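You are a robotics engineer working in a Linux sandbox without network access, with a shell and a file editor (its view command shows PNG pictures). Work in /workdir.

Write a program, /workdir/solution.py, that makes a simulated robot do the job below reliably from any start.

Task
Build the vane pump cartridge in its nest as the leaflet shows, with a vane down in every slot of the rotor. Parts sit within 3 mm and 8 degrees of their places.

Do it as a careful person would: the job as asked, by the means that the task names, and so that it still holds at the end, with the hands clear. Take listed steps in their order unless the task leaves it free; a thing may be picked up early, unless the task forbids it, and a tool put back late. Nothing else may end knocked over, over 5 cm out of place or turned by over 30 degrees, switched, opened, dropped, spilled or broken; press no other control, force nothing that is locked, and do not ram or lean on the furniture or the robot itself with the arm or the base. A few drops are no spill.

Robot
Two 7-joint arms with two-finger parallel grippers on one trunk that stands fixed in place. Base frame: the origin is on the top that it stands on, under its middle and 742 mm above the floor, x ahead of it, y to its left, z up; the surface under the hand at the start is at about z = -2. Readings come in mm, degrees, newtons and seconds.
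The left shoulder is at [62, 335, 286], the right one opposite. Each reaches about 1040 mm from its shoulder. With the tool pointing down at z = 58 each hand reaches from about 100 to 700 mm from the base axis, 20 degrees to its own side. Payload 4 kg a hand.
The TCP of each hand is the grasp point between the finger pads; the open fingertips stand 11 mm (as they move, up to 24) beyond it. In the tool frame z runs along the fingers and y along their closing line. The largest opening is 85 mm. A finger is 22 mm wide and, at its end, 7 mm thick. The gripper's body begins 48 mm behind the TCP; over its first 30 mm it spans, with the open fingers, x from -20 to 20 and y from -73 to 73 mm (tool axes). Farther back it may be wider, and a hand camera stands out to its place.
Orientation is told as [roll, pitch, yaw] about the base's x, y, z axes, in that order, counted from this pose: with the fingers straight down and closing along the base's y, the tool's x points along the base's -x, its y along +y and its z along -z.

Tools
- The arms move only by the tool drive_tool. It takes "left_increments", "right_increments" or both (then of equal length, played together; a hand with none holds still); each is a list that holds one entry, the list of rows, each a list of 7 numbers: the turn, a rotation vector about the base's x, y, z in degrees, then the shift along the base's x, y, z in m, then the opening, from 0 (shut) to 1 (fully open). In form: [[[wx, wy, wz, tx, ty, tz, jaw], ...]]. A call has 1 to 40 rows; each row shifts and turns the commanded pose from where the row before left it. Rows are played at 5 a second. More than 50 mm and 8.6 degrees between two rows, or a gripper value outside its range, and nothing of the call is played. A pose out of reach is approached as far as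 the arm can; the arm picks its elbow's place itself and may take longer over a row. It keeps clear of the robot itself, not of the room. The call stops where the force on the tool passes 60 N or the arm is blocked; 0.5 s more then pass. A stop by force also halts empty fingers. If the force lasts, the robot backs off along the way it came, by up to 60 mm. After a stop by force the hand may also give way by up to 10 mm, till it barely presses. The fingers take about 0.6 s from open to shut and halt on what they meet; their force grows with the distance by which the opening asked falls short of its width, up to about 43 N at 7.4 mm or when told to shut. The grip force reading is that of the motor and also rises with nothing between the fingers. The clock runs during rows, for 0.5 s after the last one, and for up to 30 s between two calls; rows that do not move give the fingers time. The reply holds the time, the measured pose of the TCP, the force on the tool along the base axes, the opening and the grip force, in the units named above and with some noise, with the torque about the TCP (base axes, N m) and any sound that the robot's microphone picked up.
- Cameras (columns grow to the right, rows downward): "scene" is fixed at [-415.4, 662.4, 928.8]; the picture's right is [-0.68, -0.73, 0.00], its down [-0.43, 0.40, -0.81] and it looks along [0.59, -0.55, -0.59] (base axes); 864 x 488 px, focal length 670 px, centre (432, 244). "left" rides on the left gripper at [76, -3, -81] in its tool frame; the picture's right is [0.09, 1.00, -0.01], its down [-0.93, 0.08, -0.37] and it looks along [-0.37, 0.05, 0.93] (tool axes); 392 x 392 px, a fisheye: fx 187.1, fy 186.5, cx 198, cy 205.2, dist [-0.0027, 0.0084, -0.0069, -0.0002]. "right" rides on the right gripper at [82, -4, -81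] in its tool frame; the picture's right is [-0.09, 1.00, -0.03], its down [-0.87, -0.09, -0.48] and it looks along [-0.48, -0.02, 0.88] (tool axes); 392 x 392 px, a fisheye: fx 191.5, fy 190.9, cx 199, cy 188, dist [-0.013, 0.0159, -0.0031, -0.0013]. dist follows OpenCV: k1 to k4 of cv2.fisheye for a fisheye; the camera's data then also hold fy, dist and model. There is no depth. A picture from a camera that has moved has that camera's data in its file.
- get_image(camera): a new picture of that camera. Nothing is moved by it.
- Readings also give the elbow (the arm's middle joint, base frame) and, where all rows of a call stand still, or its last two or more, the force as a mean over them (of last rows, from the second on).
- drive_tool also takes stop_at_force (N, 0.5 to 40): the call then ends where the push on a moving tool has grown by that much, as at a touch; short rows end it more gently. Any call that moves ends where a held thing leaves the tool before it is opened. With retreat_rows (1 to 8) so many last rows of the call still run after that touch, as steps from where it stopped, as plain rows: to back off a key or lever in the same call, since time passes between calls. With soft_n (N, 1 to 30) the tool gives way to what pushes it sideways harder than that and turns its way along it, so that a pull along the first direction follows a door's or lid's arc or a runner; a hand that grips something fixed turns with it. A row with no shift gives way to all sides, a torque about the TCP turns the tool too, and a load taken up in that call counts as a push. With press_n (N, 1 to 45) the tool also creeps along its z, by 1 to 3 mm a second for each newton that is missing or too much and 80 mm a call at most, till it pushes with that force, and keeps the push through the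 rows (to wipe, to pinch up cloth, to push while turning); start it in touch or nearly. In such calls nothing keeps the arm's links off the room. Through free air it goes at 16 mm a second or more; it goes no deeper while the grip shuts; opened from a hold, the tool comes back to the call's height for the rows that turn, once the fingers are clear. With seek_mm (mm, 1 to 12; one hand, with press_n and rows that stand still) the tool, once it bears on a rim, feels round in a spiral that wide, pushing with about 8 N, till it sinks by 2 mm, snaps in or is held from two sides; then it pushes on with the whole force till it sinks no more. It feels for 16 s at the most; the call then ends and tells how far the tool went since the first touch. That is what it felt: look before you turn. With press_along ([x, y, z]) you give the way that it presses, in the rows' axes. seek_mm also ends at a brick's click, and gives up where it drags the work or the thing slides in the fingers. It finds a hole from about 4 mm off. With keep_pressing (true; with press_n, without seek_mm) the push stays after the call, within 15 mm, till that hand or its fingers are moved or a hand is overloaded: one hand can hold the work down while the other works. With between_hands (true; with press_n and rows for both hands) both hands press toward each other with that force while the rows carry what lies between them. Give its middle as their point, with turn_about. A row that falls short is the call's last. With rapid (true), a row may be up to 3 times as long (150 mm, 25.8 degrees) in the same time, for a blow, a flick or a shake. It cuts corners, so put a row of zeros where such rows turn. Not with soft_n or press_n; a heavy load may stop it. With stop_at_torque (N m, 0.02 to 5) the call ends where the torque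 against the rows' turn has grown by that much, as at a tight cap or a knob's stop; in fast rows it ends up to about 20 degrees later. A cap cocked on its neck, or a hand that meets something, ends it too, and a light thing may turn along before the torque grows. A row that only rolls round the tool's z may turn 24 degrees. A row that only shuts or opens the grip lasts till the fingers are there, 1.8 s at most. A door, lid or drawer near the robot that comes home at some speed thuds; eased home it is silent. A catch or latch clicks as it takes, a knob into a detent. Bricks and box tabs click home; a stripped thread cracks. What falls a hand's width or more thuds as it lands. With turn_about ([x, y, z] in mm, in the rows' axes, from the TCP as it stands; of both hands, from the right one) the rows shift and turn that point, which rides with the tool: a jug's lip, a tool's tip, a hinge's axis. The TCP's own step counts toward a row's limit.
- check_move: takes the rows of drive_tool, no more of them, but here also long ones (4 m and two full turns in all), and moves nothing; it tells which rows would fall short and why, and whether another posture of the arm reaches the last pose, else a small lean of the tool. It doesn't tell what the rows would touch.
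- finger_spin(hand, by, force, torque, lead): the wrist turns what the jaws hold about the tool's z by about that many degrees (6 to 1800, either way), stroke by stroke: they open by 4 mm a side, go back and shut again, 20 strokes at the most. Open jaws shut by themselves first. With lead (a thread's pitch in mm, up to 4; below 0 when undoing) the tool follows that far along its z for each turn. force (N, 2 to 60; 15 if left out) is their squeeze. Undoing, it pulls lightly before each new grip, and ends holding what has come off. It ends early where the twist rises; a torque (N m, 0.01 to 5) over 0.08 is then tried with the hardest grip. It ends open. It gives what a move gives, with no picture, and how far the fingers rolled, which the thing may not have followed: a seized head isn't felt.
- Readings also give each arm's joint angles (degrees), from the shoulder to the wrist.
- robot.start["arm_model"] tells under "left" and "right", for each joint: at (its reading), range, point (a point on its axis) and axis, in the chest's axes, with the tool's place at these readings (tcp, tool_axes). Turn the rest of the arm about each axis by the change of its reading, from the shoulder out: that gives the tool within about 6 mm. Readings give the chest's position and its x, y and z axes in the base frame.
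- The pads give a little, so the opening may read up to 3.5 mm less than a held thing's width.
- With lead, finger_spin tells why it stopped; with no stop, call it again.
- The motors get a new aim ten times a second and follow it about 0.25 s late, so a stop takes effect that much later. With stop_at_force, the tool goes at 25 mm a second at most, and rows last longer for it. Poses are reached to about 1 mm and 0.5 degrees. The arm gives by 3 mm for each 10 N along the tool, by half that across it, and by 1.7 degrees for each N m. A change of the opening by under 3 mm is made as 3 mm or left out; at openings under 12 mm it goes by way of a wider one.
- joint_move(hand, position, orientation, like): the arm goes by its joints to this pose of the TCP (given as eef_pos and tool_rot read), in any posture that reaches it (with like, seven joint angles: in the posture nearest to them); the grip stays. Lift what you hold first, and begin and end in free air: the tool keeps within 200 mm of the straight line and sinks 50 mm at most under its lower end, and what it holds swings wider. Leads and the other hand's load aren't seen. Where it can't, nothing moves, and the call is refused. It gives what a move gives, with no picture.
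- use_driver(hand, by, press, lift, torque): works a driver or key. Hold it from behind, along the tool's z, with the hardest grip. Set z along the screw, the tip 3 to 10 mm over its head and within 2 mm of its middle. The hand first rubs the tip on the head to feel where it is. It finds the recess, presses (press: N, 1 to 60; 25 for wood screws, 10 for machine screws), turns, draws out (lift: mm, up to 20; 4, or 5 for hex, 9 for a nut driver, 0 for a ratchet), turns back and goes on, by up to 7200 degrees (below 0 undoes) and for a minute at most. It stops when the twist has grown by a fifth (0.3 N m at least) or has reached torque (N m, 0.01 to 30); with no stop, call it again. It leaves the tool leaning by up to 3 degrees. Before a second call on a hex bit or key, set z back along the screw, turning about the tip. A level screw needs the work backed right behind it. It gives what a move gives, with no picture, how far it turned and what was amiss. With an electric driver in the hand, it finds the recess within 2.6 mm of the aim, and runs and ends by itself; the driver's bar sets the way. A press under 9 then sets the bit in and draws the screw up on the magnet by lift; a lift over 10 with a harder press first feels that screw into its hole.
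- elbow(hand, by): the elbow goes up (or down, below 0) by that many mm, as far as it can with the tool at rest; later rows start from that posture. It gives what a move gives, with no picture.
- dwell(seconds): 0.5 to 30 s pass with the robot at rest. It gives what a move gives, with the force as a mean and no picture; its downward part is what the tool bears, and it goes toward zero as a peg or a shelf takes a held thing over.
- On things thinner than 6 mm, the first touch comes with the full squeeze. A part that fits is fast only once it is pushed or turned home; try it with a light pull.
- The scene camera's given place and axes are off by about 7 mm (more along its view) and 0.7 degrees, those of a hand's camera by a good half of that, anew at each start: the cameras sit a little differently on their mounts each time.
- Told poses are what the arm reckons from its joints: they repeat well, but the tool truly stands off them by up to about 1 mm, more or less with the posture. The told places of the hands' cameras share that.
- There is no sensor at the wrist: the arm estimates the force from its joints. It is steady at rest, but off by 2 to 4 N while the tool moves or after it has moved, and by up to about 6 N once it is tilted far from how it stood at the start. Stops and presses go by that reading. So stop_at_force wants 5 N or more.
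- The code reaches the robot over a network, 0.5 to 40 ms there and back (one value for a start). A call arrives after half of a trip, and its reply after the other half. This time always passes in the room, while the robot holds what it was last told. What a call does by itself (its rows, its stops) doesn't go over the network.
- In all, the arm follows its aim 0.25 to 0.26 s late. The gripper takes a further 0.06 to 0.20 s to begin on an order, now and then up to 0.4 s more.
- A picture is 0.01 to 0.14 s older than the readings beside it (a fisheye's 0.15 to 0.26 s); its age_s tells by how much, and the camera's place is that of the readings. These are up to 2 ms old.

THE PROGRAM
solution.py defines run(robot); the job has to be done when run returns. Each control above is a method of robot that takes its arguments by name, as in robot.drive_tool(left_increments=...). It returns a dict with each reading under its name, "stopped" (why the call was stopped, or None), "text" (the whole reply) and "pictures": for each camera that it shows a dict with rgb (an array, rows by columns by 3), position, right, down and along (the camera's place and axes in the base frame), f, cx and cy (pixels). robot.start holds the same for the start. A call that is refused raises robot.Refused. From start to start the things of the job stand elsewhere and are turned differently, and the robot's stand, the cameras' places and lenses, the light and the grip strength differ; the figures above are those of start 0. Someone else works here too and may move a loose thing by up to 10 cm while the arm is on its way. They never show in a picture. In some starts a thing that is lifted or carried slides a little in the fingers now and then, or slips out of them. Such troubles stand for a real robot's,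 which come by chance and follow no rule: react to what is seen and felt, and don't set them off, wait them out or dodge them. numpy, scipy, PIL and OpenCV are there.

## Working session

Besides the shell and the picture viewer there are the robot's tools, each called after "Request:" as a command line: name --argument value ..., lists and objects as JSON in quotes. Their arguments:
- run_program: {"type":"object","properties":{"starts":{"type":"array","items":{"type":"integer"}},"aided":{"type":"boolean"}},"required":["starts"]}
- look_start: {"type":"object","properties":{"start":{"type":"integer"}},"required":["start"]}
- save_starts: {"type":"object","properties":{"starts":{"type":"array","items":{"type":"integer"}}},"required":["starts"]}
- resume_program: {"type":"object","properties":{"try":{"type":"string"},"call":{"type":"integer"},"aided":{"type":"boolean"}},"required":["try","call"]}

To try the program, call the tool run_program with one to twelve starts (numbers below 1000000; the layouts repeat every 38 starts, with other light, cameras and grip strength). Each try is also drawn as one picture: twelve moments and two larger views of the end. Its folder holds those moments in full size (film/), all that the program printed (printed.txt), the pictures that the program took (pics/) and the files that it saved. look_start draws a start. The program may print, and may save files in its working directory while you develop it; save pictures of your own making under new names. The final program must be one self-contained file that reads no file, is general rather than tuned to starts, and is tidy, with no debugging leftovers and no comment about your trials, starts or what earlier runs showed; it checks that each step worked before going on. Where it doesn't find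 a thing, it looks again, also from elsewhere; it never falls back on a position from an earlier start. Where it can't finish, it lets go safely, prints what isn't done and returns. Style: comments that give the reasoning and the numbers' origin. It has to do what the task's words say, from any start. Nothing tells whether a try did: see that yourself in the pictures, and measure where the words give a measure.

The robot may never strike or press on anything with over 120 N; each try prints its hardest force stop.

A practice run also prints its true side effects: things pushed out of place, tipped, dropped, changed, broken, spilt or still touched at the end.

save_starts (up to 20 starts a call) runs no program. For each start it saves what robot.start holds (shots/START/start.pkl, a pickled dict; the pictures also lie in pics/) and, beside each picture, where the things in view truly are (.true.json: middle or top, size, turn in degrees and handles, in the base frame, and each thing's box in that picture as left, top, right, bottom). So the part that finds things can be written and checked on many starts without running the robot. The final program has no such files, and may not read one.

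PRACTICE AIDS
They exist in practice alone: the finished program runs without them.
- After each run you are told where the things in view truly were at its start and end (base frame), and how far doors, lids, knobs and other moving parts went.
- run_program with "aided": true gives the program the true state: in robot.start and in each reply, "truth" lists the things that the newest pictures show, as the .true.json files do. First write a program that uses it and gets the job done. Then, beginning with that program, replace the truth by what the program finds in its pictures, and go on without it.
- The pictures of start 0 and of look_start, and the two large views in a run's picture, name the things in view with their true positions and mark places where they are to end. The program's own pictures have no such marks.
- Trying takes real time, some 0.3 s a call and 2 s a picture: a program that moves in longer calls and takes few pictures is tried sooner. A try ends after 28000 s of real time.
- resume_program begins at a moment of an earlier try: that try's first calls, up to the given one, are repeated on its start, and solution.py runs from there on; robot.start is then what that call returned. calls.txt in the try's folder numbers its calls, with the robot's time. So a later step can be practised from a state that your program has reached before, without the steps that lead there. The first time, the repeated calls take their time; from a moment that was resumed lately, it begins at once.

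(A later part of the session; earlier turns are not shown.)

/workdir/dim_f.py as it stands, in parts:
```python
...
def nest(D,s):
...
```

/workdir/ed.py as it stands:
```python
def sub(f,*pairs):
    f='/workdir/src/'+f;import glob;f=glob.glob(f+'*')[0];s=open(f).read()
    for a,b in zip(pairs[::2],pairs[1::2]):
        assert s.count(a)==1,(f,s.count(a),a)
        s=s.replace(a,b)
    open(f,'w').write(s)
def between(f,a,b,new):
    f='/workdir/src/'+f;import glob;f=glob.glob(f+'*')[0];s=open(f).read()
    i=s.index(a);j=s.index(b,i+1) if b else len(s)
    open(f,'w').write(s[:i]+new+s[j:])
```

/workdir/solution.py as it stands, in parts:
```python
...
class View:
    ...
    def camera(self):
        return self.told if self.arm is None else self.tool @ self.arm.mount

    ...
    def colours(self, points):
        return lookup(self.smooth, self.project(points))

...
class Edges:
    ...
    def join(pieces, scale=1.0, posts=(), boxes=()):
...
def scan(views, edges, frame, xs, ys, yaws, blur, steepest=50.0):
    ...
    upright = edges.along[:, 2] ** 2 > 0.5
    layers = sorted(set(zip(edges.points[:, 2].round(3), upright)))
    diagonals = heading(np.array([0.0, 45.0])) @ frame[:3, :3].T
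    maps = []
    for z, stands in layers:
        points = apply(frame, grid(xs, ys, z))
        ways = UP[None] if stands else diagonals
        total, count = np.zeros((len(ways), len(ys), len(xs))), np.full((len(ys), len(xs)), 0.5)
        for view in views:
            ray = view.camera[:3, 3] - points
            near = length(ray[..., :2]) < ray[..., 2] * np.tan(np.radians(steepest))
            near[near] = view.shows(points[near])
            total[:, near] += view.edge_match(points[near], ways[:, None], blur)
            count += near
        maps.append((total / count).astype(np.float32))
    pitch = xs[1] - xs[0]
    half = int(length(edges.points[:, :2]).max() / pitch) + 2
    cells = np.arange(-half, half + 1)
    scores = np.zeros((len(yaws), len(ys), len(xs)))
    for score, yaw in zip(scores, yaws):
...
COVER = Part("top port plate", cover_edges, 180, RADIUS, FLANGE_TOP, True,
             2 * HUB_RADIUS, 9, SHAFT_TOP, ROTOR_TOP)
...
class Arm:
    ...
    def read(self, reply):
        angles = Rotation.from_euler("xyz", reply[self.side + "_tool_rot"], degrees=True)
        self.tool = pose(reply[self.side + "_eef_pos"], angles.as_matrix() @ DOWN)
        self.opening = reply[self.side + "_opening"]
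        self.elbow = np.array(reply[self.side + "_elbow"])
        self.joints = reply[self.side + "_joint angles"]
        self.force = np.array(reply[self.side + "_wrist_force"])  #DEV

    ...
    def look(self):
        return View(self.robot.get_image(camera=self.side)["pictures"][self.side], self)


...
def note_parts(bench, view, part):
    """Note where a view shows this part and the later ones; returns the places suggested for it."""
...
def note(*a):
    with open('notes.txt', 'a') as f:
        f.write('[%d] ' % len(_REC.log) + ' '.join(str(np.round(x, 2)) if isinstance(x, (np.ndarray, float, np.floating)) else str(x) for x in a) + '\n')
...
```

```bash
cd /workdir && cat src/p6_bench.py src/p7_grip.py
```

```text
# ---------------------------------------------------------------------------
# The bench: what stands where, and how the arms get round it and look at it
# ---------------------------------------------------------------------------

def outline(half, z, pitch=4.0):
    """Points along the rim of a rectangle, and a few inside it."""
    xs, ys = (np.linspace(-h, h, int(2 * h / pitch) + 2) for h in half)
    return np.concatenate([grid(xs, ys[[0, len(ys) // 2, -1]], z).reshape(-1, 3),
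                           grid(xs[[0, -1]], ys, z).reshape(-1, 3)])


def circle(radius, z):
    return radius * heading(np.arange(0, 360, 7.5)) + z * UP


def block_points(size):
    return np.array(list(itertools.product((-0.5, 0, 0.5), repeat=3))) * size


def pin_points():
    """Points on the tops of the shaft, the dowels and the rotor and ring, for a kit of scale 1."""
    dowels = [circle(DOWEL_RADIUS, DOWEL_TOP)[::6] + (x, 0, 0) for x in (-DOWEL_AT, DOWEL_AT)]
    faces = [circle(radius, ROTOR_TOP) for radius in (9, 16, 23, RADIUS)]
    return np.concatenate([circle(SHAFT_RADIUS, SHAFT_TOP)[::3]] + dowels + faces)


class Bench:
    """Only one arm is over the board at a time; the other one is parked."""

    def __init__(self, robot):
        self.robot = robot
        self.arms = [Arm(robot, side) for side in ("left", "right")]
        self.arm = None
        self.load = None              # what that arm holds
        self.nest, self.scale = None, 1.0
        self.lying = {}               # the poses of the loose round parts, as last seen
        self.vanes = []               # likewise of the loose vanes, the next one to take first
        self.mirages = []             # places where a vane seemed to be but could not be had
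        self.lost = None              # the place where a vane went missing
        self.empty = list(range(8))   # the rotor's empty slots
        self.surveys = 0
        self.setbacks = 0

    def on_board(self, x, y, z=0.0):
        return apply(self.nest, np.multiply((x, y, z), self.scale))

    def obstacles(self, but=None):
        """Points on all that stands on or by the board, but for the round part at this pose."""
        fixed = [outline(NEST_HALF, NEST_TOP), pin_points(), circle(RADIUS, 20), circle(RADIUS, 30)]
        fixed += [circle(4.6, 15)[::6] + (x, y, 0) for x, y in BOLTS]
        fixed += [outline(RACK_HALF, RACK_TOP) + (x, y, 0) for x, y in RACKS]
        if not self.surveys:  # vanes may stand anywhere in or beside the racks
            fixed += [outline(np.add(RACK_HALF, 16), VANE[2]) + (x, y, 0) for x, y in RACKS]
        # The leaflet stands at least 60 mm beyond the parts, and leans away by 35 degrees.
        foot = max([140] + [apply(inverse(self.nest), place[:3, 3])[1] + 60 for place in self.lying.values()])
        leaflet = [grid(np.arange(-450, 350, 20), [foot + 0.7 * z], z - 12)[0] for z in range(0, 281, 20)]
        points = [apply(self.nest, np.concatenate([np.concatenate(fixed) * self.scale] + leaflet))]
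        points += [apply(place, circle(part.radius, PART_HEIGHT) * self.scale)
                   for part, place in self.lying.items() if place is not but]
        points += [apply(vane.place, block_points(vane.size * self.scale)) for vane in self.vanes]
        return np.concatenate(points)

    def use(self, arm):
        if self.arm not in (arm, None):
            self.arm.park()
        self.arm = arm
        if arm.nest is not None:
            self.nest, self.scale = arm.nest, arm.scale

    def go(self, target, hold=2):
        """Travel to the target.

        A steeply leaning hand would sweep a wide circle, so it travels upright. It
        leans by stages, between which the elbow is kept up.
        """
        def stages(tool):
            high = shifted(tool, max(self.nest[2, 3] + 100 - tool[2, 3], 0) * UP)
            return steps_between(high, hand_pose(high[:3, 3], hand_yaw(tool)), 40)[::-2]

        if max(lean_of(self.arm.aim), lean_of(target)) > 30:
            for tool in stages(self.arm.aim)[::-1] + stages(target):
                self.pass_over(tool, 0)
        self.pass_over(target, hold)

    def pass_over(self, target, hold):
        """Go to the target, high enough for the hand and its load to pass over everything."""
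        arm, points = self.arm, self.obstacles()
        arm.raise_elbow()
        below = max(fingertip(min(arm.opening, arm.jaw)), self.load.below(target) if self.load else 0)
        # Coming from its parking place, the hand stays high until it is over the board.
        height = max(self.nest[2, 3] + 36 + below, min(arm.aim[2, 3], 220), target[2, 3])
        for tool in arm.way(target, height):
            needed = points[length(points[:, :2] - tool[:2, 3]) < 85, 2].max(initial=0) + 12 + below
            if tool[2, 3] < needed:
                height = max(height, needed)
        arm.move(*arm.way(target, height), hold=hold)
        if hold:
            arm.settle()

    def over_board(self, tool):
        """Whether the wrist stays over or by the board; what stands farther off is not known."""
        return over(BOARD, apply(inverse(self.nest) @ tool, -WRIST_BACK * UP) / self.scale, 100)

    def vantage(self, arm, tool):
        """The nearest pose that is in easy reach and keeps the open hand off everything."""
        points = self.obstacles()
        for rise in range(0, 300, 5):
            raised = arm.within_reach(shifted(tool, rise * UP), EASY_REACH)
            if clearance(raised, WIDE, points) > 10:
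                break
        return raised

    def look_from(self, tool):
        """A view from about this pose; after each setback from a slightly different one."""
        if self.setbacks:
            tool = shifted(tool, 8 * heading(137.5 * self.setbacks))
        self.arm.jaw = WIDE
        with contextlib.suppress(OutOfReach):  # a view from where it gets to will do
            self.go(self.vantage(self.arm, tool))
        return self.arm.look()

    def overhead(self, point, height, change_arm):
        """Choose the arm and the pose that put a camera over the point, the TCP so high over the board."""
        options = []
        for arm in self.arms if change_arm else [self.arm]:
            for yaw in hand_yaw(arm.aim) + np.arange(0, 360, 30):
                place = (*point[:2], self.nest[2, 3] + height) + CAMERA_OUT * heading(yaw)
                tool = self.vantage(arm, hand_pose(place, yaw))
                turned = arm.wrist_turn(tool)
                cost = (length(tool[:3, 3] - place) + 0.08 * abs(turned - arm.wrist_turn(arm.aim))
                        + 0.04 * abs(turned) + 45 * (arm is not self.arm))
                if abs(turned) < WRIST_TURN - 20:
                    options.append((cost, arm, tool))
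        _, arm, tool = min(options, key=first_of)
        self.use(arm)
        return tool

    def look_down(self, point, height, change_arm=True):
        return self.look_from(self.overhead(point, height, change_arm))

    def look_aslant(self, tool, steps):
        """A view from the first of these steps (x, y in the tool's axes) that there is room for."""
        tools = [nudged(tool, (x, y, 0, 0, 0, 0)) for x, y in steps]
        misses = [length((self.vantage(self.arm, moved) - moved)[:3, 3]) // 15 for moved in tools]
        return self.look_from(tools[np.argmin(misses)])

    def look_twice(self, point, height, change_arm=True):
        """A view from above and one from the side, which together tell heights."""
        above = self.look_down(point, height, change_arm)
        return [above, self.look_aslant(self.arm.aim, ((65, 0), (0, 65), (0, -65), (-65, 0)))]

    def look_round(self, point, height):
        """Views from three sides and from above."""
        tool = self.overhead(point, height, True)
        return [self.look_from(nudged(tool, (x, y, 0, 0, 0, 0))) for x, y in ((0, 55), (50, 0), (0, -55), (0, 0))]


def track_nest(bench, view):
    """Make sure that the nest is in its place. The board is loose; if it has shifted, follow it."""
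    place, share = locate_bolts(view, bench.nest, bench.scale)
    note('nest?', show(inverse(bench.nest) @ place), share)
    if share < 0.55:
        raise Setback("the nest is not to be seen")
    shift = place @ inverse(bench.nest)
    if length((place - bench.nest)[:3, 3]) > 3 or abs(yaw_of(shift)) > 2.5:  # more than the arm errs
        bench.nest = place
        for arm in bench.arms:
            arm.nest = shift @ arm.nest
        bench.lying = {part: shift @ lies for part, lies in bench.lying.items()}
        bench.vanes = [vane._replace(place=shift @ vane.place) for vane in bench.vanes]


def find_nest(bench):
    """Park the arms and find the nest roughly, in the first pictures or else from farther out."""
    def views():
        cameras = {"scene": None, **{arm.side: arm for arm in bench.arms}}
        yield [View(picture, cameras[name]) for name, picture in bench.robot.start["pictures"].items()]
        yield [View(bench.robot.get_image(camera="scene")["pictures"]["scene"])]
        for (out, bearing), arm in itertools.product(((330, -45), (560, -25), (560, 20)), bench.arms):
            bearing *= np.sign(arm.shoulder[1])
            place = arm.shoulder * (1, 1, 0) + out * heading(bearing) + PARK_HEIGHT * UP
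            bench.use(arm)
            arm.move(*arm.way(hand_pose(place, 180 + bearing), PARK_HEIGHT), hold=2)
            yield [arm.look()]

    for arm in bench.arms:
        arm.park()
    found = []
    for batch in views():
        found += map(spot_nest, batch)
        score, bench.nest, bench.scale = max(found, key=first_of)
        note('nest', score, show(bench.nest))
        if score > 0.85:  # other things in the room score up to about 0.8
            break
    return score > 0.6


def measure_nest(bench, arm):
    """Let the arm measure the bare nest, and with it its own camera."""
    bench.use(arm)
    yaw, views = 180 + arm.bearing(bench.nest[:3, 3]) + wrap(25 * bench.setbacks, 90), []
    for back, aside, arm.jaw in ((0, 0, WIDE), (60, 0, WIDE), (0, 60, WIDE), (-60, 0, WIDE / 2), (0, -60, 0)):
        place = apply(flat_pose(bench.nest[:3, 3], yaw), (CAMERA_OUT + back, aside, 102))
        arm.move(*arm.way(hand_pose(place, yaw), max(arm.aim[2, 3], place[2])), hold=3)
        views.append(arm.look())
    arm.jaw = WIDE
    seat_camera(arm, views)
    score, nest, scale = spot_nest(views[0])
    nest, scale, share = calibrate(arm, views, nest, scale) if score > 0.5 else (None, None, 0)
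    note('calibrated', arm.side, score, share, nest[:3, 3], yaw_of(nest), scale * 100)
    if share < 0.7:
        raise Setback(f"the {arm.side} camera does not make out the nest")
    bench.nest, bench.scale = arm.nest, arm.scale = nest, scale
    return True


# ---------------------------------------------------------------------------
# Picking up, lowering and letting go
# ---------------------------------------------------------------------------

# held: the thing's pose in the tool's frame; seat: where it goes, in the nest's frame.
Grip = namedtuple("Grip", "arm held opening seat")

HOVER = 45.0                   # the straight way down to a grip or a seat
LEANS = (0, 10, -10, 20, -20)  # about the closing line; each 10 degrees bring the wrist 54 mm nearer


class Load(namedtuple("Load", "part held width points")):
    """A thing in the hand. part: None for a vane; points: on its outline, in its own frame."""

    def below(self, tool):
        """How far it hangs under the TCP."""
        return tool[2, 3] - apply(tool @ self.held, self.points)[:, 2].min()


def fingertips_at(point, yaw, lean, opening):
    """The tool's pose that puts the middle of the fingertips at the point."""
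    return nudged(hand_pose(point, yaw), (0, 0, 0, 0, lean, 0)) @ pose(-fingertip(opening) * UP)


def choose_grip(bench, place, options, openings, points, least_room=-np.inf):
    """The best of the options (cost, held, seats), with one of openings(held) and the arm for it.

    Room for the fingers counts most, then room to the ends of the arm's reach.
    """
    def slack(arm, tool):
        return min(arm.slack(tool), arm.slack(shifted(tool, 30 * UP)))

    points = points[length(points - place[:3, 3]) < 300]
    grips = []
    for cost, held, seats in options:
        tool = place @ inverse(held)
        room, opening = max((min(clearance(tool, opening, points), 6) - 0.02 * opening, opening)
                            for opening in openings(held))
        for arm, seat in itertools.product(bench.arms, seats):
            slacks = np.array([slack(arm, tool), slack(arm, bench.nest @ seat @ inverse(held))])
            swing = abs(arm.wrist_turn(tool) - arm.wrist_turn(arm.aim)) if arm is bench.arm else 500
            if slacks.min() > 0 and room > least_room:
                total = (cost - 4 * room - 20 * min(room - 1, 0) + 0.012 * swing
                         + (np.maximum(70 - slacks, 0) ** 2).sum() / 400)
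                grips.append((total, room, Grip(arm, held, opening, seat)))
    if not grips:
        raise Setback("no arm reaches it")
    _, room, grip = min(grips, key=first_of)
    note('grip', grip.arm.side, 'room', room, 'open', grip.opening, 'lean', tilt_of(inverse(grip.held) @ pose(axes=DOWN)), grip.held[:3, 3])
    return grip


def pick(bench, place, grip, width, feel=False):
    """Close the fingers on the thing; returns its pose in the tool's frame.

    With feel, the fingertips first go down onto what it lies on.
    """
    arm, tool = bench.arm, shifted(place @ inverse(grip.held), 3 * feel * UP)
    back = nudged(tool, (0, 0, -22, 0, 0, 0))
    arm.jaw = grip.opening
    bench.go(back, hold=4)
    if arm.play(steps_between(arm.aim, tool, 5), stop_at_force=12) or arm.held_up > 2.5:
        arm.move(back, pace=10)
        raise Setback("the fingers met something on their way down")
    if feel:
        lower(arm, place, grip.held, 3, -5)
        arm.ease()
    arm.set_jaw(0)
    note('picked', arm.opening, width, (inverse(place @ inverse(grip.held)) @ arm.tool)[:3, 3], arm.force)
    if not arm.holds(width):
        arm.set_jaw(grip.opening)
        arm.move(back, pace=10)
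        raise Setback("the fingers did not close on it")
    # The fingers centre it along their closing line; otherwise it stays where it stood.
    return shifted(grip.held, (apply(inverse(arm.tool), place[:3, 3]) - grip.held[:3, 3]) * (1, 0, 1))


def lift(bench):
    """Draw the load straight up. If it sticks, ease it round; it must not drag the board along."""
    arm, held = bench.arm, bench.load.held
    start = arm.aim
    for x, y, yaw in ((0, 0, 0), (0, 0, 3), (0, 0, -3), (0, 1, 0), (0, -1, 0), (1, 0, 0), (-1, 0, 0)):
        arm.move(shifted(start @ held @ flat_pose((x, y, 0), yaw), 14 * UP) @ inverse(held), pace=7)
        if arm.held_up > -4:
            return
    arm.move(start, pace=7)
    let_go(bench)
    raise Setback("it sticks where it stands")


def lower(arm, seat, held, height, lowest, strokes=()):
    """Lower the held thing from `height` to `lowest` over its seat, feeling round when held up.

    The arm serves as a spring: an aim 2 mm under the tool presses with about 6 N.
    A stroke is a list of (x, y, yaw) in the seat's axes. Returns the height reached.
    """
    def at(x=0.0, y=0.0, yaw=0.0):
        return seat @ flat_pose((x, y, height), yaw) @ inverse(held)

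    arm.move(at(), pace=5)
    while height + arm.held_up > lowest + 1:
        if arm.held_up < 1.6:
            height = max(height - 2, min(height - 1, lowest))
            arm.move(at())
            note('  h', height, (inverse(at()) @ arm.tool)[:3, 3], arm.force)
            continue
        height += arm.held_up - 2
        for stroke in strokes:
            arm.move(*(at(*step) for step in stroke))
            note('    w', np.array(stroke[-1]), (inverse(at()) @ arm.tool)[:3, 3], arm.force)
            if arm.held_up < 0.9:
                seat = flat_pose((*(arm.tool @ held)[:2, 3], seat[2, 3]), yaw_of(seat) + stroke[-1][2])
                break
        else:
            break
    return height + arm.held_up


def let_go(bench):
    """Open the fingers a little and draw them up; returns where the load was left."""
    arm, load = bench.arm, bench.load
    place = arm.tool @ load.held
    arm.ease()  # else the arm springs down as the fingers open
    arm.set_jaw(load.width + 9.5)
    bench.load = None
    arm.move(nudged(arm.aim, (0, 0, -24, 0, 0, 0)), pace=10)
    return place


def free_spots(bench, lean, next_grips):
    """Poses of the hand, leaning so far, that rest the load on a free spot of the board, the best first.

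    If there are next_grips, poses of the load in the hand, one of them is to be possible there.
    """
    def slack(tool, arms=bench.arms):
        upright = hand_pose(tool[:3, 3], hand_yaw(tool))
        return max(min(arm.slack(tool), arm.slack(upright)) for arm in arms) if bench.over_board(tool) else 0

    aim, load = bench.arm.aim, bench.load
    points = np.vstack([bench.obstacles(), *bench.mirages])
    spots = grid(np.arange(-240, 241, 30), np.arange(-130, 61, 27)).reshape(-1, 3)
    options = []
    for spot in apply(bench.nest, spots * bench.scale):
        room = length((points - spot)[:, :2]).min()
        for swing in range(-180, 180, 30) if room > 35 else ():
            tool = fingertips_at(spot, hand_yaw(aim) + swing, lean, 0)
            tool[:3, 3] = spot + (tool - tool @ load.held)[:3, 3] * (1, 1, 0) + load.below(tool) * UP
            if (now := slack(tool, [bench.arm])) > 5:
                merit = min(room, 60) - 0.05 * abs(swing) - 0.04 * length(spot - [bench.nest[:3, 3], aim[:3, 3]]).sum()
                for again in [tool @ load.held @ inverse(held) for held in next_grips] or [tool]:
                    if (then := slack(again)) > 10:
                        options.append((merit + min(now, then, 50), tool, again))
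    tried = []
    for _, tool, again in sorted(options, key=first_of, reverse=True):
        if (all(length((tool - other)[:3, 3]) > 60 for other in tried)
                and min(clearance(each, load.width + 10, points) for each in (tool, again)) > 8):
            tried.append(tool)
            yield tool


def set_down(bench, lean, next_grips=()):
    """Rest the load on the board, by feel, and let go of it; returns its pose."""
    arm = bench.arm
    tools = itertools.chain(free_spots(bench, lean, next_grips), free_spots(bench, lean, ()))
    for tool in itertools.islice(tools, 3):
        bench.go(shifted(tool, 30 * UP), hold=0)
        if not arm.play(steps_between(arm.aim, shifted(tool, 9 * UP), 4), stop_at_force=10):
            lower(arm, pose(), inverse(tool), 7, -6)
            break
        if not arm.holds(bench.load.width):
            raise Setback("it slipped from the fingers")
    return let_go(bench)


def free_hand(bench):
    """Put down what is left in the hand after a setback, and note where it is, or was lost."""
    arm, load = bench.arm, bench.load
    if load is None:
        return
    arm.set_jaw(0)
    if arm.holds(load.width):
        place = set_down(bench, pitch_of(arm.aim))
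    else:
        place, bench.load = arm.tool @ load.held, None
    if load.part:
        bench.lying[load.part] = place
    else:
        bench.lost = place[:3, 3]
```

```bash
cd /workdir && cat src/p8_round.py src/p9_loose.py src/pa_vanes.py src/pb_run.py
```

```text
# ---------------------------------------------------------------------------
# The round parts
# ---------------------------------------------------------------------------

def note_parts(bench, view, part):
    """Note where a view shows this part and the later ones; returns the places suggested for it."""
    parts = PARTS[PARTS.index(part):]
    found = [spot_part(view, other, bench.nest, bench.scale) for other in parts]
    note('spot', [[(round(float(a), 2), b[:2, 3].astype(int).tolist()) for a, b in f] for f in found])
    for other, places in zip(parts, found):
        if places and (other not in bench.lying or places[0][0] > 0.2):
            bench.lying[other] = places[0][1]
    return [place for _, place in found[0]]


def find_part(bench, part):
    """Search the board for the part and measure it from close by: (pose, views)."""
    def guesses():
        if part in bench.lying:
            yield bench.lying.pop(part)
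        for x, y in ((-170, 0), (0, 30), (190, 30), (190, -120), (0, -120), (-220, -120), (-260, 60)):
            yield from note_parts(bench, bench.look_down(bench.on_board(x, y), 160), part)[:2]
        yield bench.nest

    for guess in guesses():
        by_nest = length((guess - bench.nest)[:2, 3]) < 60  # there it may have come to rest on the pins
        heights = np.arange(0, SHAFT_TOP + 1, 8) if by_nest else np.array([0, -BOARD_THICK])
        views = bench.look_twice(guess[:3, 3], 110 if by_nest else 80)
        note_parts(bench, views[0], part)
        place, share = measure_part(views, part, guess[:3, 3], bench.nest[2, 3] + heights * bench.scale,
                                    bench.scale)
        note('measured', part.name, show(place), share)
        if share > 0.7 and is_bronze(views[0], place, part, bench.scale) == part.bronze:
            return place, views
    raise Setback(f"the {part.name} is nowhere to be seen")


def level(place):
    """A part that stands within the error of measurement of upright, stands upright."""
    if tilt_of(place) > 4:
        return place
    return flat_pose(apply(place, 20 * UP) - 20 * UP, yaw_of(place))


def part_grip(bench, part, place):
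    width, options = part.width * bench.scale, []
    for yaw, lean in itertools.product(np.arange(0, 360, 15.0), LEANS):
        # The fingertips' lower corners stay at the same depth, however the hand leans.
        z = (PART_HEIGHT - part.depth) * bench.scale + 11 * np.sin(np.radians(abs(lean)))
        # With the rotor, the fingers have to come down clear of the dowels.
        seats = [flat_pose(part.seat * bench.scale * UP, turned) for turned in range(0, 360, part.symmetry)
                 if part is not ROTOR or abs(wrap(yaw + turned, 180)) <= 45]
        # The camera sees the holes best between the fingers.
        cost = 0.06 * abs(wrap(yaw, part.symmetry)) + 0.4 * abs(lean)
        options.append((cost, inverse(fingertips_at(z * UP, yaw, lean, width)), seats))
    rim = apply(place, circle(part.width / 2, PART_HEIGHT) * bench.scale)
    return choose_grip(bench, place, options, lambda _: (width + 7, width + 14),
                       np.vstack([bench.obstacles(but=place), rim]))


def take_part(bench, part):
    """Find the part, make sure of it once more from right above, and grip it; returns its seat."""
    place, views = find_part(bench, part)
    place = bench.lying[part] = level(place)
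    grip = part_grip(bench, part, place)
    if grip.arm is not bench.arm:
        bench.use(grip.arm)
        views = [bench.look_down(place[:3, 3], 80, change_arm=False)]
    edges, width = part.edges(bench.scale), part.width * bench.scale
    views.append(bench.look_from(nudged(place @ inverse(grip.held), (0, 0, -HOVER, 0, 0, 0))))
    if fit_pose(views[-1:], edges, place, [1, 1, 0.3, 0.3, 0.3, 1], (4, 2, 1.5))[1] < 0.6:
        raise Setback(f"the {part.name} is no longer where it was")
    place = level(fit_pose(views, edges, place, [2, 2, 2, 2, 2, 2], (3, 2, 1.5))[0])
    note('relook', show(place))
    held = pick(bench, place, grip, width)
    bench.load = Load(part, held, width, circle(part.radius * bench.scale, 0))
    lift(bench)
    del bench.lying[part]
    return bench.nest @ grip.seat


def put_in_part(bench, part):
    seat = take_part(bench, part)
    arm, held = bench.arm, bench.load.held
    bench.go(shifted(seat, (PUMP_TOP + 4 - part.seat) * bench.scale * UP) @ inverse(held))
    # Widening half circles, with a twist to and fro for the dowels and the shaft's square.
    strokes = [[(*radius * heading(angle)[:2], radius * np.sin(np.radians(1.5 * angle)))
                for angle in first + np.array([60.0, 120, 180])]
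               for radius in (0.8, 1.6, 2.4, 3.2, 4.0) for first in (0, 180)]
    # Within 8 mm of its seat it is on all of its pins.
    if lower(arm, seat, held, (part.meets - part.seat) * bench.scale + 4, 6, strokes) > 8:
        raise Setback(f"the {part.name} does not go onto its pins")
    arm.play(steps_between(arm.aim, shifted(arm.aim, -14 * UP), 2), stop_at_force=15)
    note('pressed', (inverse(seat) @ arm.tool @ held)[:3, 3], arm.force)
    bench.lying[part] = let_go(bench)


def part_is_in(bench, part):
    """Whether the camera shows the part on its seat."""
    views = bench.look_twice(bench.nest[:3, 3], 100, change_arm=False)
    track_nest(bench, views[0])
    seat, edges = shifted(bench.nest, part.seat * bench.scale * UP), part.edges(bench.scale)
    edges.posts += [np.subtract(pin, (0, 0, 0, part.seat, part.seat)) * bench.scale for pin in PINS]
    place, share = fit_pose(views, edges, seat, [2, 2, 3, 1, 1, 3], (3, 2, 1.5))
    off = inverse(seat) @ place
    note('seated?', part.name, show(off), share)
    if share > 0.6 and length(off[:3, 3]) < 2.7 and length(turn_vector(off[:3, :3])) < 7:
        bench.lying.pop(part, None)
        return True
    return False


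# ---------------------------------------------------------------------------
# Loose vanes: finding them, and standing up those that have fallen
# ---------------------------------------------------------------------------

# A fallen vane is gripped by one end with the hand leaning so far, camera on top. A quarter
# turn about the closing line then stands it up, with the camera still clear of the board.
STEEP = 55.0


def around(point, radius):
    return lambda points: length((points - point)[..., :2]) < radius


def failures_at(bench, place):
    return sum(length(place[:3, 3] - mirage) < 6 for mirage in bench.mirages)


def on_cartridge(bench, vane):
    return vane.place[2, 3] > bench.on_board(0, 0, ROTOR_TOP - 5)[2]


def vane_at(bench, views, guess):
    """The vane that close views show where one is thought to be, or None."""
    finders, radius = ((standing_vanes, stray_vanes), 14) if guess.size is VANE else ((stray_vanes,), 9)
    for finder in finders:
        found = find_vanes((finder,), views, bench.nest, bench.scale, around(guess.place[:3, 3], radius), 2)
        note('vane', finder.__name__[:5], [(round(float(v.merit), 2), int(v.size[2]), show(v.place).round(1).tolist()) for v in found[:2]])
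        if found and found[0].merit > 1:
            return found[0]
    return None


def inspect_vane(bench, guess):
    point = guess.place[:3, 3]
    return vane_at(bench, bench.look_round(point, point[2] - bench.nest[2, 3] + 35), guess)


def note_vanes(bench, views, finders, region):
    """Add the vanes that the views show to the known ones, as far as some are missing."""
    def allowed(points):
        taken = ([around(place[:3, 3], (part.radius + 3) * bench.scale) for part, place in bench.lying.items()]
                 + [around(vane.place[:3, 3], 8) for vane in bench.vanes + sure])
        return region(points) & ~np.any([inside(points) for inside in taken], 0)

    missing, sure = max(len(bench.empty) - len(bench.vanes), 0), []
    found = [vane._replace(merit=vane.merit * 0.8 ** failures_at(bench, vane.place))
             for vane in find_vanes(finders, views, bench.nest, bench.scale, allowed, missing + 8)]
    note('vanes', [(round(float(v.merit), 2), int(v.size[2]), apply(inverse(bench.nest), v.place[:3, 3]).astype(int).tolist()) for v in found[:missing + 4]])
    for guess in sorted(found, key=first_of, reverse=True)[:missing + 4]:
        # Chance matches, mostly at the racks' ends, reach 1.8 from afar and 1.3 from close by.
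        if guess.merit < 0.6 or sum(vane.merit > 1.35 for vane in sure) >= missing:
            break
        vane = guess if guess.merit > 1.9 else inspect_vane(bench, guess)
        if vane and allowed(vane.place[:3, 3]):
            sure.append(vane)
        else:
            bench.mirages.append(guess.place[:3, 3])
    bench.vanes += sorted(sure, key=first_of, reverse=True)[:missing]
    # One on the cartridge is in the way. Other fallen ones are easier to get at when the racks are empty.
    bench.vanes.sort(key=lambda vane: (not on_cartridge(bench, vane), vane.size is not VANE))


def survey_vanes(bench):
    """Look for the vanes that are still needed: first by the racks, then ever farther round them."""
    margin = 72 * min(bench.surveys, 5)
    rows = grid(np.arange(105 - margin, 251 + min(margin, 72), 72),
                np.arange(-105 - min(margin, 65), 26 + min(margin, 65), 65))
    views = [bench.look_down(bench.on_board(*spot), 55) for k, row in enumerate(rows) for spot in row[::(-1) ** k]]
    finders = (standing_vanes, stray_vanes) if bench.surveys else (standing_vanes,)
    bench.surveys += 1
    note_vanes(bench, views, finders, around(bench.nest[:3, 3], np.inf))


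def seek_lost_vane(bench):
    """A vane that has slipped from the fingers, or was moved, is mostly within a hand's width."""
    point, bench.lost = bench.lost, None
    note_vanes(bench, bench.look_round(point, 70), (standing_vanes, stray_vanes), around(point, 125))


def corner_grips(size, along, lean):
    """A lying block's poses in a leaning hand, either way round.

    The pads' lowest corners touch the ground beside it, so far along from its middle.
    They hold a flat vane, where the whole tips of upright fingers ride up over it.
    """
    corner = np.array([along, 0, -size[2] / 2])
    tool = nudged(fingertips_at(corner, 0, lean, size[1]), (11 * np.sign(lean), 0, 0, 0, 0, 0))
    return [inverse(flat_pose(0, yaw) @ tool) for yaw in (0, 180)]


def steep_grips(size):
    return corner_grips(size, size[0] / 2 - 4, STEEP)


def fallen_grip(bench, vane):
    """A steep grip if there is room for it; else one from above, by the sides or at worst by the ends."""
    def openings(held):
        return abs(held[1, :3]) @ size + np.array([5, 9])

    size, here = vane.size * bench.scale, [inverse(bench.nest) @ vane.place]
    rim = apply(bench.nest, (outline(BOARD[1], 0) + (*BOARD[0], 0)) * bench.scale)
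    points = np.vstack([bench.obstacles(), rim])
    points = points[apply(inverse(vane.place), points)[:, 2] > 2 - size[2] / 2]  # not what it lies on
    if tilt_of(vane.place) < 4 and not failures_at(bench, vane.place) % 2:
        options = [(0, held, here) for held in steep_grips(size) if bench.over_board(vane.place @ inverse(held))]
        with contextlib.suppress(Setback):
            return choose_grip(bench, vane.place, options, openings, points, least_room=2)
    options = []
    for lean, share in itertools.product((12, -12, 25, -25), np.linspace(-1, 1, 5)):
        cost = 3 * abs(share) + 0.1 * abs(lean)
        for extra, yaw, turned in ((0, 0, size), (30, 90, size[[1, 0, 2]])):
            along = 2 * np.sign(lean) + share * max(turned[0] / 2 - 4, 0)
            options += [(cost + extra, held @ flat_pose(0, yaw), here) for held in corner_grips(turned, along, lean)]
    return choose_grip(bench, vane.place, options, openings, points)


def raise_vane(bench):
    """Stand the next vane up, or else lay it where there is room to do so."""
    vane = update_vane(bench, inspect_vane(bench, bench.vanes[0]))
    if vane.size is VANE:
        return
    grip, size = fallen_grip(bench, vane), vane.size * bench.scale
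    width, lean = abs(grip.held[1, :3]) @ size, pitch_of(inverse(grip.held))
    bench.use(grip.arm)
    take_up(bench, Load(None, pick(bench, vane.place, grip, width, feel=True), width, block_points(size)))
    if lean > STEEP - 1:
        place = set_down(bench, STEEP - 90)
        yaw = hand_yaw(bench.arm.aim) + 90 * (vane.size is FLAT)
        bench.vanes.insert(0, Vane(1.0, VANE, flat_pose(place[:3, 3], yaw)))
    else:
        bench.vanes.insert(0, vane._replace(place=set_down(bench, lean, steep_grips(size))))


def update_vane(bench, vane):
    if vane is None:
        raise Setback("no vane is there")
    bench.vanes[0] = vane
    return vane


def take_up(bench, load):
    bench.load = load
    bench.vanes.pop(0)
    lift(bench)


# ---------------------------------------------------------------------------
# Putting the vanes in
# ---------------------------------------------------------------------------

VANE_DEPTHS = (7.0, 5.0)  # how far the fingers reach down a vane; at 5 their backs clear its neighbours
VANE_ASIDE = 3.5          # a vane sits off the pads' middle, so that they clear the shaft
DARK, LIGHT = -0.5, 0.08  # limits of slot_contrast; typical are -1.3 when empty and 0.3 with a vane


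def slot_pose(slot, scale):
    """A seated vane's pose in the nest's frame, midway between the slot's root and the ring."""
    angle = SLOT_ANGLES[slot]
    middle = (SLOT_ROOT + bore_radius(angle)) / 2 * heading(angle) + (PLATE_TOP + VANE[2] / 2) * UP
    return flat_pose(middle * scale, angle)


def stood_up(bench, place):
    """A standing vane's pose once the fingers have set it straight; in a rack it may lean."""
    middle, yaw = place[:3, 3].copy(), yaw_of(place)
    on_board = bench.on_board(0, 0, VANE[2] / 2)[2]
    if abs(middle[2] - on_board) < 4.5:
        if tilt_of(place) > 5:
            middle -= place[:3, 2] * (middle[2] - bench.on_board(0, 0, RACK_TOP - 2)[2])
        if min(length((bench.on_board(*slot) - middle)[:2]) for slot in RACK_SLOTS) < 6:
            yaw -= wrap(yaw - yaw_of(bench.nest) - 90, 180)  # gripped askew, it would jam in the slot
        middle[2] = on_board
    return flat_pose(middle, yaw)


def fingers_clear(seat, held, depth, scale):
    """Whether the fingers can open clear of the pins, with the vane so deep in its slot."""
    tool = shifted(seat, (PART_HEIGHT * scale - depth) * UP) @ inverse(held)
    return min(clearance(tool, opening, pin_points() * scale) for opening in (VANE[1], 12)) > 1.4


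def vane_grip(bench, place, slots):
    scale, options = bench.scale, []
    for yaw, side, depth, lean in itertools.product((0, 180), (1, -1), VANE_DEPTHS, LEANS):
        tool = fingertips_at((VANE[2] / 2 * scale - depth) * UP, yaw, lean, VANE[1])
        held = inverse(shifted(tool, side * VANE_ASIDE * np.sign(tool[0, 0]) * tool[:3, 0]))
        seats = [slot_pose(slot, scale) @ flat_pose(0, 90 - 90 * side) for slot in slots]
        options.append((0.4 * abs(lean) + 3 * (VANE_DEPTHS[0] - depth), held,
                        [seat for seat in seats if fingers_clear(seat, held, 4, scale)]))
    return choose_grip(bench, place, options, lambda _: (9, 13, 18, 24, 30), bench.obstacles())


def measure_vane(bench, grip):
    """Look at the next vane from either side and then from between the fingers."""
    bench.use(grip.arm)
    hover = shifted(stood_up(bench, bench.vanes[0].place) @ inverse(grip.held), 10 * UP)
    level_frame = flat_pose(0, hand_yaw(hover))
    views = [bench.look_from(shifted(hover, apply(level_frame, step)))
             for step in ((55, 55, 0), (55, -55, 0), (0, 0, 0))]
    update_vane(bench, vane_at(bench, views, bench.vanes[0]))


def take_vane(bench, slots):
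    """Grip the next vane in a way that suits one of the slots; returns its seat in the nest's frame."""
    measured = False
    for _ in range(7):
        if bench.vanes[0].size is not VANE:
            raise_vane(bench)
            measured = False
            continue
        place = stood_up(bench, bench.vanes[0].place)
        grip = vane_grip(bench, place, slots)
        # Errors of the arm cancel out where it has measured the vane in the posture that grips it.
        swing = hand_yaw(place @ inverse(grip.held)) - hand_yaw(bench.arm.aim)
        if measured and grip.arm is bench.arm and abs(wrap(swing)) < 25:
            break
        measure_vane(bench, grip)
        measured = True
    else:
        raise Setback("the vane's pose remains in doubt")
    size = VANE * bench.scale
    held = pick(bench, place, grip, size[1])
    if tilt_of(bench.vanes[0].place) > 9:  # it was wedged; set straight and let go, it sinks to the rack's floor
        bench.arm.set_jaw(12)
        bench.arm.set_jaw(0)
    take_up(bench, Load(None, held, size[1], block_points(size)))
    return grip.seat


def put_in_vane(bench, _):
    if not bench.vanes:
        survey_vanes(bench)
    if not bench.vanes:
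        raise Setback("no loose vane is to be seen")
    known = len(bench.vanes)
    try:
        # The leaflet fills the four slots on its own side first.
        seat = take_vane(bench, [slot for slot in bench.empty if slot // 4 == bench.empty[0] // 4])
    except Setback:
        if len(bench.vanes) == known:  # it was not even taken up, so it is looked for afresh
            bench.lost = bench.vanes.pop(0).place[:3, 3]
            bench.mirages.append(bench.lost)
        raise
    arm, load, scale = bench.arm, bench.load, bench.scale
    above = shifted(bench.nest @ seat, (SHAFT_TOP + 12 - PLATE_TOP) * scale * UP) @ inverse(load.held)
    camera_to_shaft = (bench.nest - above @ arm.mount)[:3, 3] * (1, 1, 0)
    bench.go(arm.within_reach(shifted(above, 0.85 * camera_to_shaft)))
    view = arm.look()
    track_nest(bench, view)
    rotor = measure_rotor(view, bench.nest, scale)
    slot = int(np.argmax(heading(SLOT_ANGLES) @ seat[:3, 3]))
    if slot_contrast(view, rotor, SLOT_ANGLES[slot], scale) > DARK / 2:
        raise Setback("the slot is not free")
    note('rotor', show(inverse(bench.nest) @ rotor), 'slot', yaw_of(seat))
    mouth = PART_HEIGHT * scale
    bench.go(shifted(rotor @ seat, (mouth + 12) * UP) @ inverse(load.held), hold=0)
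    # The fingers stop short of the dowels; from there the vane slides home by its own weight.
    depth = 4 + 0.5 * sum(fingers_clear(seat, load.held, deeper, scale) for deeper in np.arange(4.5, 9, 0.5))
    strokes = [[(x, y, 0)] for x, sway in ((0, 1.2), (0, 2), (1, 2), (-1, 2), (2, 2), (-2, 2))
               for y in (sway, 0, -sway, 0)]
    if lower(arm, rotor @ seat, load.held, mouth + 4, mouth - depth, strokes) > mouth - 0.6 * depth:
        raise Setback("the vane does not go into its slot")
    let_go(bench)
    bench.empty.remove(slot)


def vanes_are_in(bench, count):
    """Whether the camera shows that many vanes down in their slots."""
    if any(on_cartridge(bench, vane) for vane in bench.vanes):
        return False
    above, contrasts = bench.overhead(bench.nest[:3, 3], 90, False), []
    for steps in (((0, 45), (45, 0)), ((0, -45), (-45, 0)), ((0, 0),)):  # the shaft may hide a slot
        view = bench.look_aslant(above, steps)
        track_nest(bench, view)
        rotor = measure_rotor(view, bench.nest, bench.scale)
        contrasts.append([slot_contrast(view, rotor, angle, bench.scale) for angle in SLOT_ANGLES])
        note('slots', np.array(contrasts[-1]))
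        dark, light = np.min(contrasts, 0) < DARK, np.max(contrasts, 0) > LIGHT
        if (dark | light).all():
            break
    bench.empty = [slot for slot in range(len(dark)) if dark[slot] or (slot in bench.empty and not light[slot])]
    return len(dark) - len(bench.empty) >= count


# ---------------------------------------------------------------------------
# The job
# ---------------------------------------------------------------------------

ATTEMPTS = 12

# The leaflet's steps, after the base plate, which stands in the nest: (name, do, check, what).
STEPS = ([("the " + part.name, put_in_part, part_is_in, part) for part in (ROTOR, RING)]
         + [(f"vane {count}", put_in_vane, vanes_are_in, count) for count in range(1, 9)]
         + [("the " + COVER.name, put_in_part, part_is_in, COVER)])


def attempt(bench, action, *what):
    """Begin the action with an empty hand; returns its result, or None after a setback."""
    try:
        free_hand(bench)
        if bench.arm and bench.arm.flipped:
            bench.arm.park()
        if bench.lost is not None:
            seek_lost_vane(bench)
        return action(bench, *what)
    except (Setback, bench.robot.Refused) as setback:
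        print(f"Setback: {setback}.")
        note('SETBACK', setback)
        bench.setbacks += 1
        return None


def get_ready(bench):
    """Find the nest and let each arm that reaches it measure it; returns whether one did."""
    if not any(attempt(bench, find_nest) for _ in range(3)):
        return False
    near = [arm for arm in bench.arms if length(bench.nest[:2, 3] - arm.shoulder[:2]) < REACH[1] + 60]
    bench.arms = [arm for arm in near if any(attempt(bench, measure_nest, arm) for _ in range(3))]
    return bool(bench.arms)


def build(bench):
    """Go through the steps in their order; returns the names of those not done."""
    done = 0
    if get_ready(bench):
        for _, put_in, is_in, what in STEPS:
            for _ in range(ATTEMPTS):
                attempt(bench, put_in, what)
                if attempt(bench, is_in, what):
                    break
            else:
                break
            done += 1
    return [step[0] for step in STEPS[done:]]


def withdraw(bench):
    if bench.arm is not None:
        bench.arm.park()
    return True


def run(robot):
    bench = Bench(robot)
    missing = build(bench)
    if not any(attempt(bench, withdraw) for _ in range(3)):
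        print("The arm could not be parked.")
    print(f"Not done: {', '.join(missing)}." if missing else "The cartridge is built.")
```

```bash
cd /workdir && cp -r src src_026 && python - <<'E'
from ed import *
sub('p9',"""    missing, sure = max(len(bench.empty) - len(bench.vanes), 0), []
""","""    for view in views:
        note_parts(bench, view, COVER)
    missing, sure = max(len(bench.empty) - len(bench.vanes), 0), []
""")
E
cat > src/doc.txt <<'E'
"""Builds the vane pump cartridge in its nest.

The leaflet's order is: base plate (it stands in the nest), rotor, cam ring, four
vanes on the leaflet's side, the other four, top port plate with its hub up.

The nest is first found by its colours. Each arm then measures it from several
sides, which also gives the kit's size and the true seat of the hand's camera.
Parts are found by matching models of their edges to the hand camera's pictures,
are looked at again just before they are gripped, and are lowered by feel. Each
step is checked in a picture; one that has failed is begun again with a fresh look.
"""

E
cat > fin.py <<'E'
import glob,re,ast,sys
s=open('src/doc.txt').read()+''.join(open(f).read() for f in sorted(glob.glob('src/p*.py')))
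L=[l for l in s.split('\n') if not l.strip().startswith('note(') and '#DEV' not in l]
s='\n'.join(L)
ast.parse(s)
out=sys.argv[1] if len(sys.argv)>1 else 'solution.py'
open(out,'w').write(s)
# unused / undefined names
t=ast.parse(s)
import builtins
defs={n.name for n in ast.walk(t) if isinstance(n,(ast.FunctionDef,ast.ClassDef))}
stores={n.id for n in ast.walk(t) if isinstance(n,ast.Name) and isinstance(n.ctx,ast.Store)}
args={n.arg for n in ast.walk(t) if isinstance(n,ast.arg)}
imps={(a.asname or a.name) for n in ast.walk(t) if isinstance(n,(ast.Import,ast.ImportFrom)) for a in n.names}
loads={n.id for n in ast.walk(t) if isinstance(n,ast.Name) and isinstance(n.ctx,ast.Load)}
attrs={n.attr for n in ast.walk(t) if isinstance(n,ast.Attribute) and isinstance(n.ctx,ast.Load)}
sattrs={n.attr for n in ast.walk(t) if isinstance(n,ast.Attribute) and isinstance(n.ctx,ast.Store)}
exc={n.name for n in ast.walk(t) if isinstance(n,ast.ExceptHandler)}
print('undefined',loads-defs-stores-args-imps-exc-set(dir(builtins)))
print('unused',(defs|stores|args|imps|sattrs)-loads-attrs-{'_','__init__','run'})
print(len(L),'lines; longest',max(map(len,L)))
E
python fin.py
```

```text
undefined set()
unused set()
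2005 lines; longest 119
```

Request:
run_program --starts '[266,269]'

```text
start 266: the program ran to its end; ended at 495 s after 388 calls; force stops 0; side effects: none; picture: runs/027_start266/film.png
truly, at the start (base frame, mm): slotted rotor middle [237.0, 218.0, 22.0], turned -176.0 degrees; cam ring middle [392.0, 34.0, 22.0], turned -80.0 degrees; pump vane middle [233.0, -110.0, 22.0], turned -177.0 degrees; pump vane middle [232.0, -156.0, 22.0], turned 178.0 degrees; pump vane middle [231.0, -201.0, 22.0], turned -4.0 degrees; pump vane middle [230.0, -247.0, 22.0], turned 179.0 degrees; pump vane middle [317.0, -92.0, 22.0], turned -1.0 degrees; pump vane middle [313.0, -158.0, 22.0], turned 179.0 degrees; pump vane middle [312.0, -203.0, 22.0], turned 179.0 degrees; pump vane middle [311.0, -249.0, 22.0], turned -178.0 degrees; top port plate middle [282.0, 101.0, 22.0], turned -90.0 degrees; vane cartridge leaflet middle [557.0, 123.0, 130.0], turned -89.0 degrees; cartridge base plate middle [317.0, -1.0, 38.0], turned -91.0 degrees; blue works t-shirt middle [686.0, -233.0, 36.0], its own corners (two of the hem, then the upper outer ends) [[627.0, -352.0, -1.0], [662.0, -277.0, -1.0], [752.0, -255.0, -1.0], [556.0, -298.0, -1.0]], the middle of its top edge [711.0, -115.0, -1.0], 14% lying open; vane cartridge kit board middle [271.0, 0.0, 9.0], turned -91.0 degrees
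truly, at the end (base frame, mm): cam ring middle [318.0, 0.0, 38.0], turned -92.0 degrees; top port plate middle [317.0, -1.0, 63.0], turned -91.0 degrees; grey tray middle [617.0, 592.0, 180.0], turned -91.0 degrees; vane cartridge leaflet middle [557.0, 123.0, 130.0], turned -89.0 degrees; blue works t-shirt middle [686.0, -233.0, 36.0], its own corners (two of the hem, then the upper outer ends) [[627.0, -352.0, -1.0], [662.0, -277.0, -1.0], [752.0, -255.0, -1.0], [556.0, -298.0, -1.0]], the middle of its top edge [711.0, -115.0, -1.0], 14% lying open
Setback: the left arm was stopped: stopped in row 1 (left hand): the held thing left the tool; the commanded pose is now the measured one.
The cartridge is built.

start 269: the program ran to its end; ended at 624 s after 471 calls; force stops 0; side effects: none; picture: runs/027_start269/film.png
truly, at the start (base frame, mm): slotted rotor middle [353.0, 240.0, 21.0], turned 9.0 degrees; cam ring middle [432.0, 44.0, 21.0], turned -20.0 degrees; pump vane middle [228.0, -217.0, 21.0], turned -6.0 degrees; pump vane middle [248.0, -264.0, 21.0], turned 173.0 degrees; top port plate middle [377.0, 143.0, 21.0], turned -33.0 degrees; cartridge base plate middle [354.0, -35.0, 37.0], turned -97.0 degrees; vane cartridge kit board middle [310.0, -30.0, 9.0], turned -97.0 degrees; vane cartridge leaflet middle [687.0, 83.0, 130.0], turned -88.0 degrees; blue works t-shirt middle [701.0, -301.0, 37.0], its own corners (two of the hem, then the upper outer ends) [[631.0, -413.0, -1.0], [673.0, -342.0, -1.0], [765.0, -328.0, -1.0], [566.0, -353.0, -1.0]], the middle of its top edge [737.0, -185.0, -1.0], 14% lying open
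truly, at the end (base frame, mm): cam ring middle [354.0, -35.0, 37.0], turned 81.0 degrees; top port plate middle [354.0, -35.0, 60.0], turned -98.0 degrees; grey tray middle [708.0, 527.0, 182.0], turned -97.0 degrees; blue works t-shirt middle [701.0, -301.0, 37.0], its own corners (two of the hem, then the upper outer ends) [[631.0, -413.0, -1.0], [673.0, -342.0, -1.0], [765.0, -328.0, -1.0], [566.0, -353.0, -1.0]], the middle of its top edge [737.0, -185.0, -1.0], 14% lying open
Setback: the left arm was stopped: stopped in row 19 (left hand): the held thing left the tool; the commanded pose is now the measured one.
Setback: the left arm was stopped: stopped in row 3 (left hand): the held thing left the tool; the commanded pose is now the measured one.
The cartridge is built.
```

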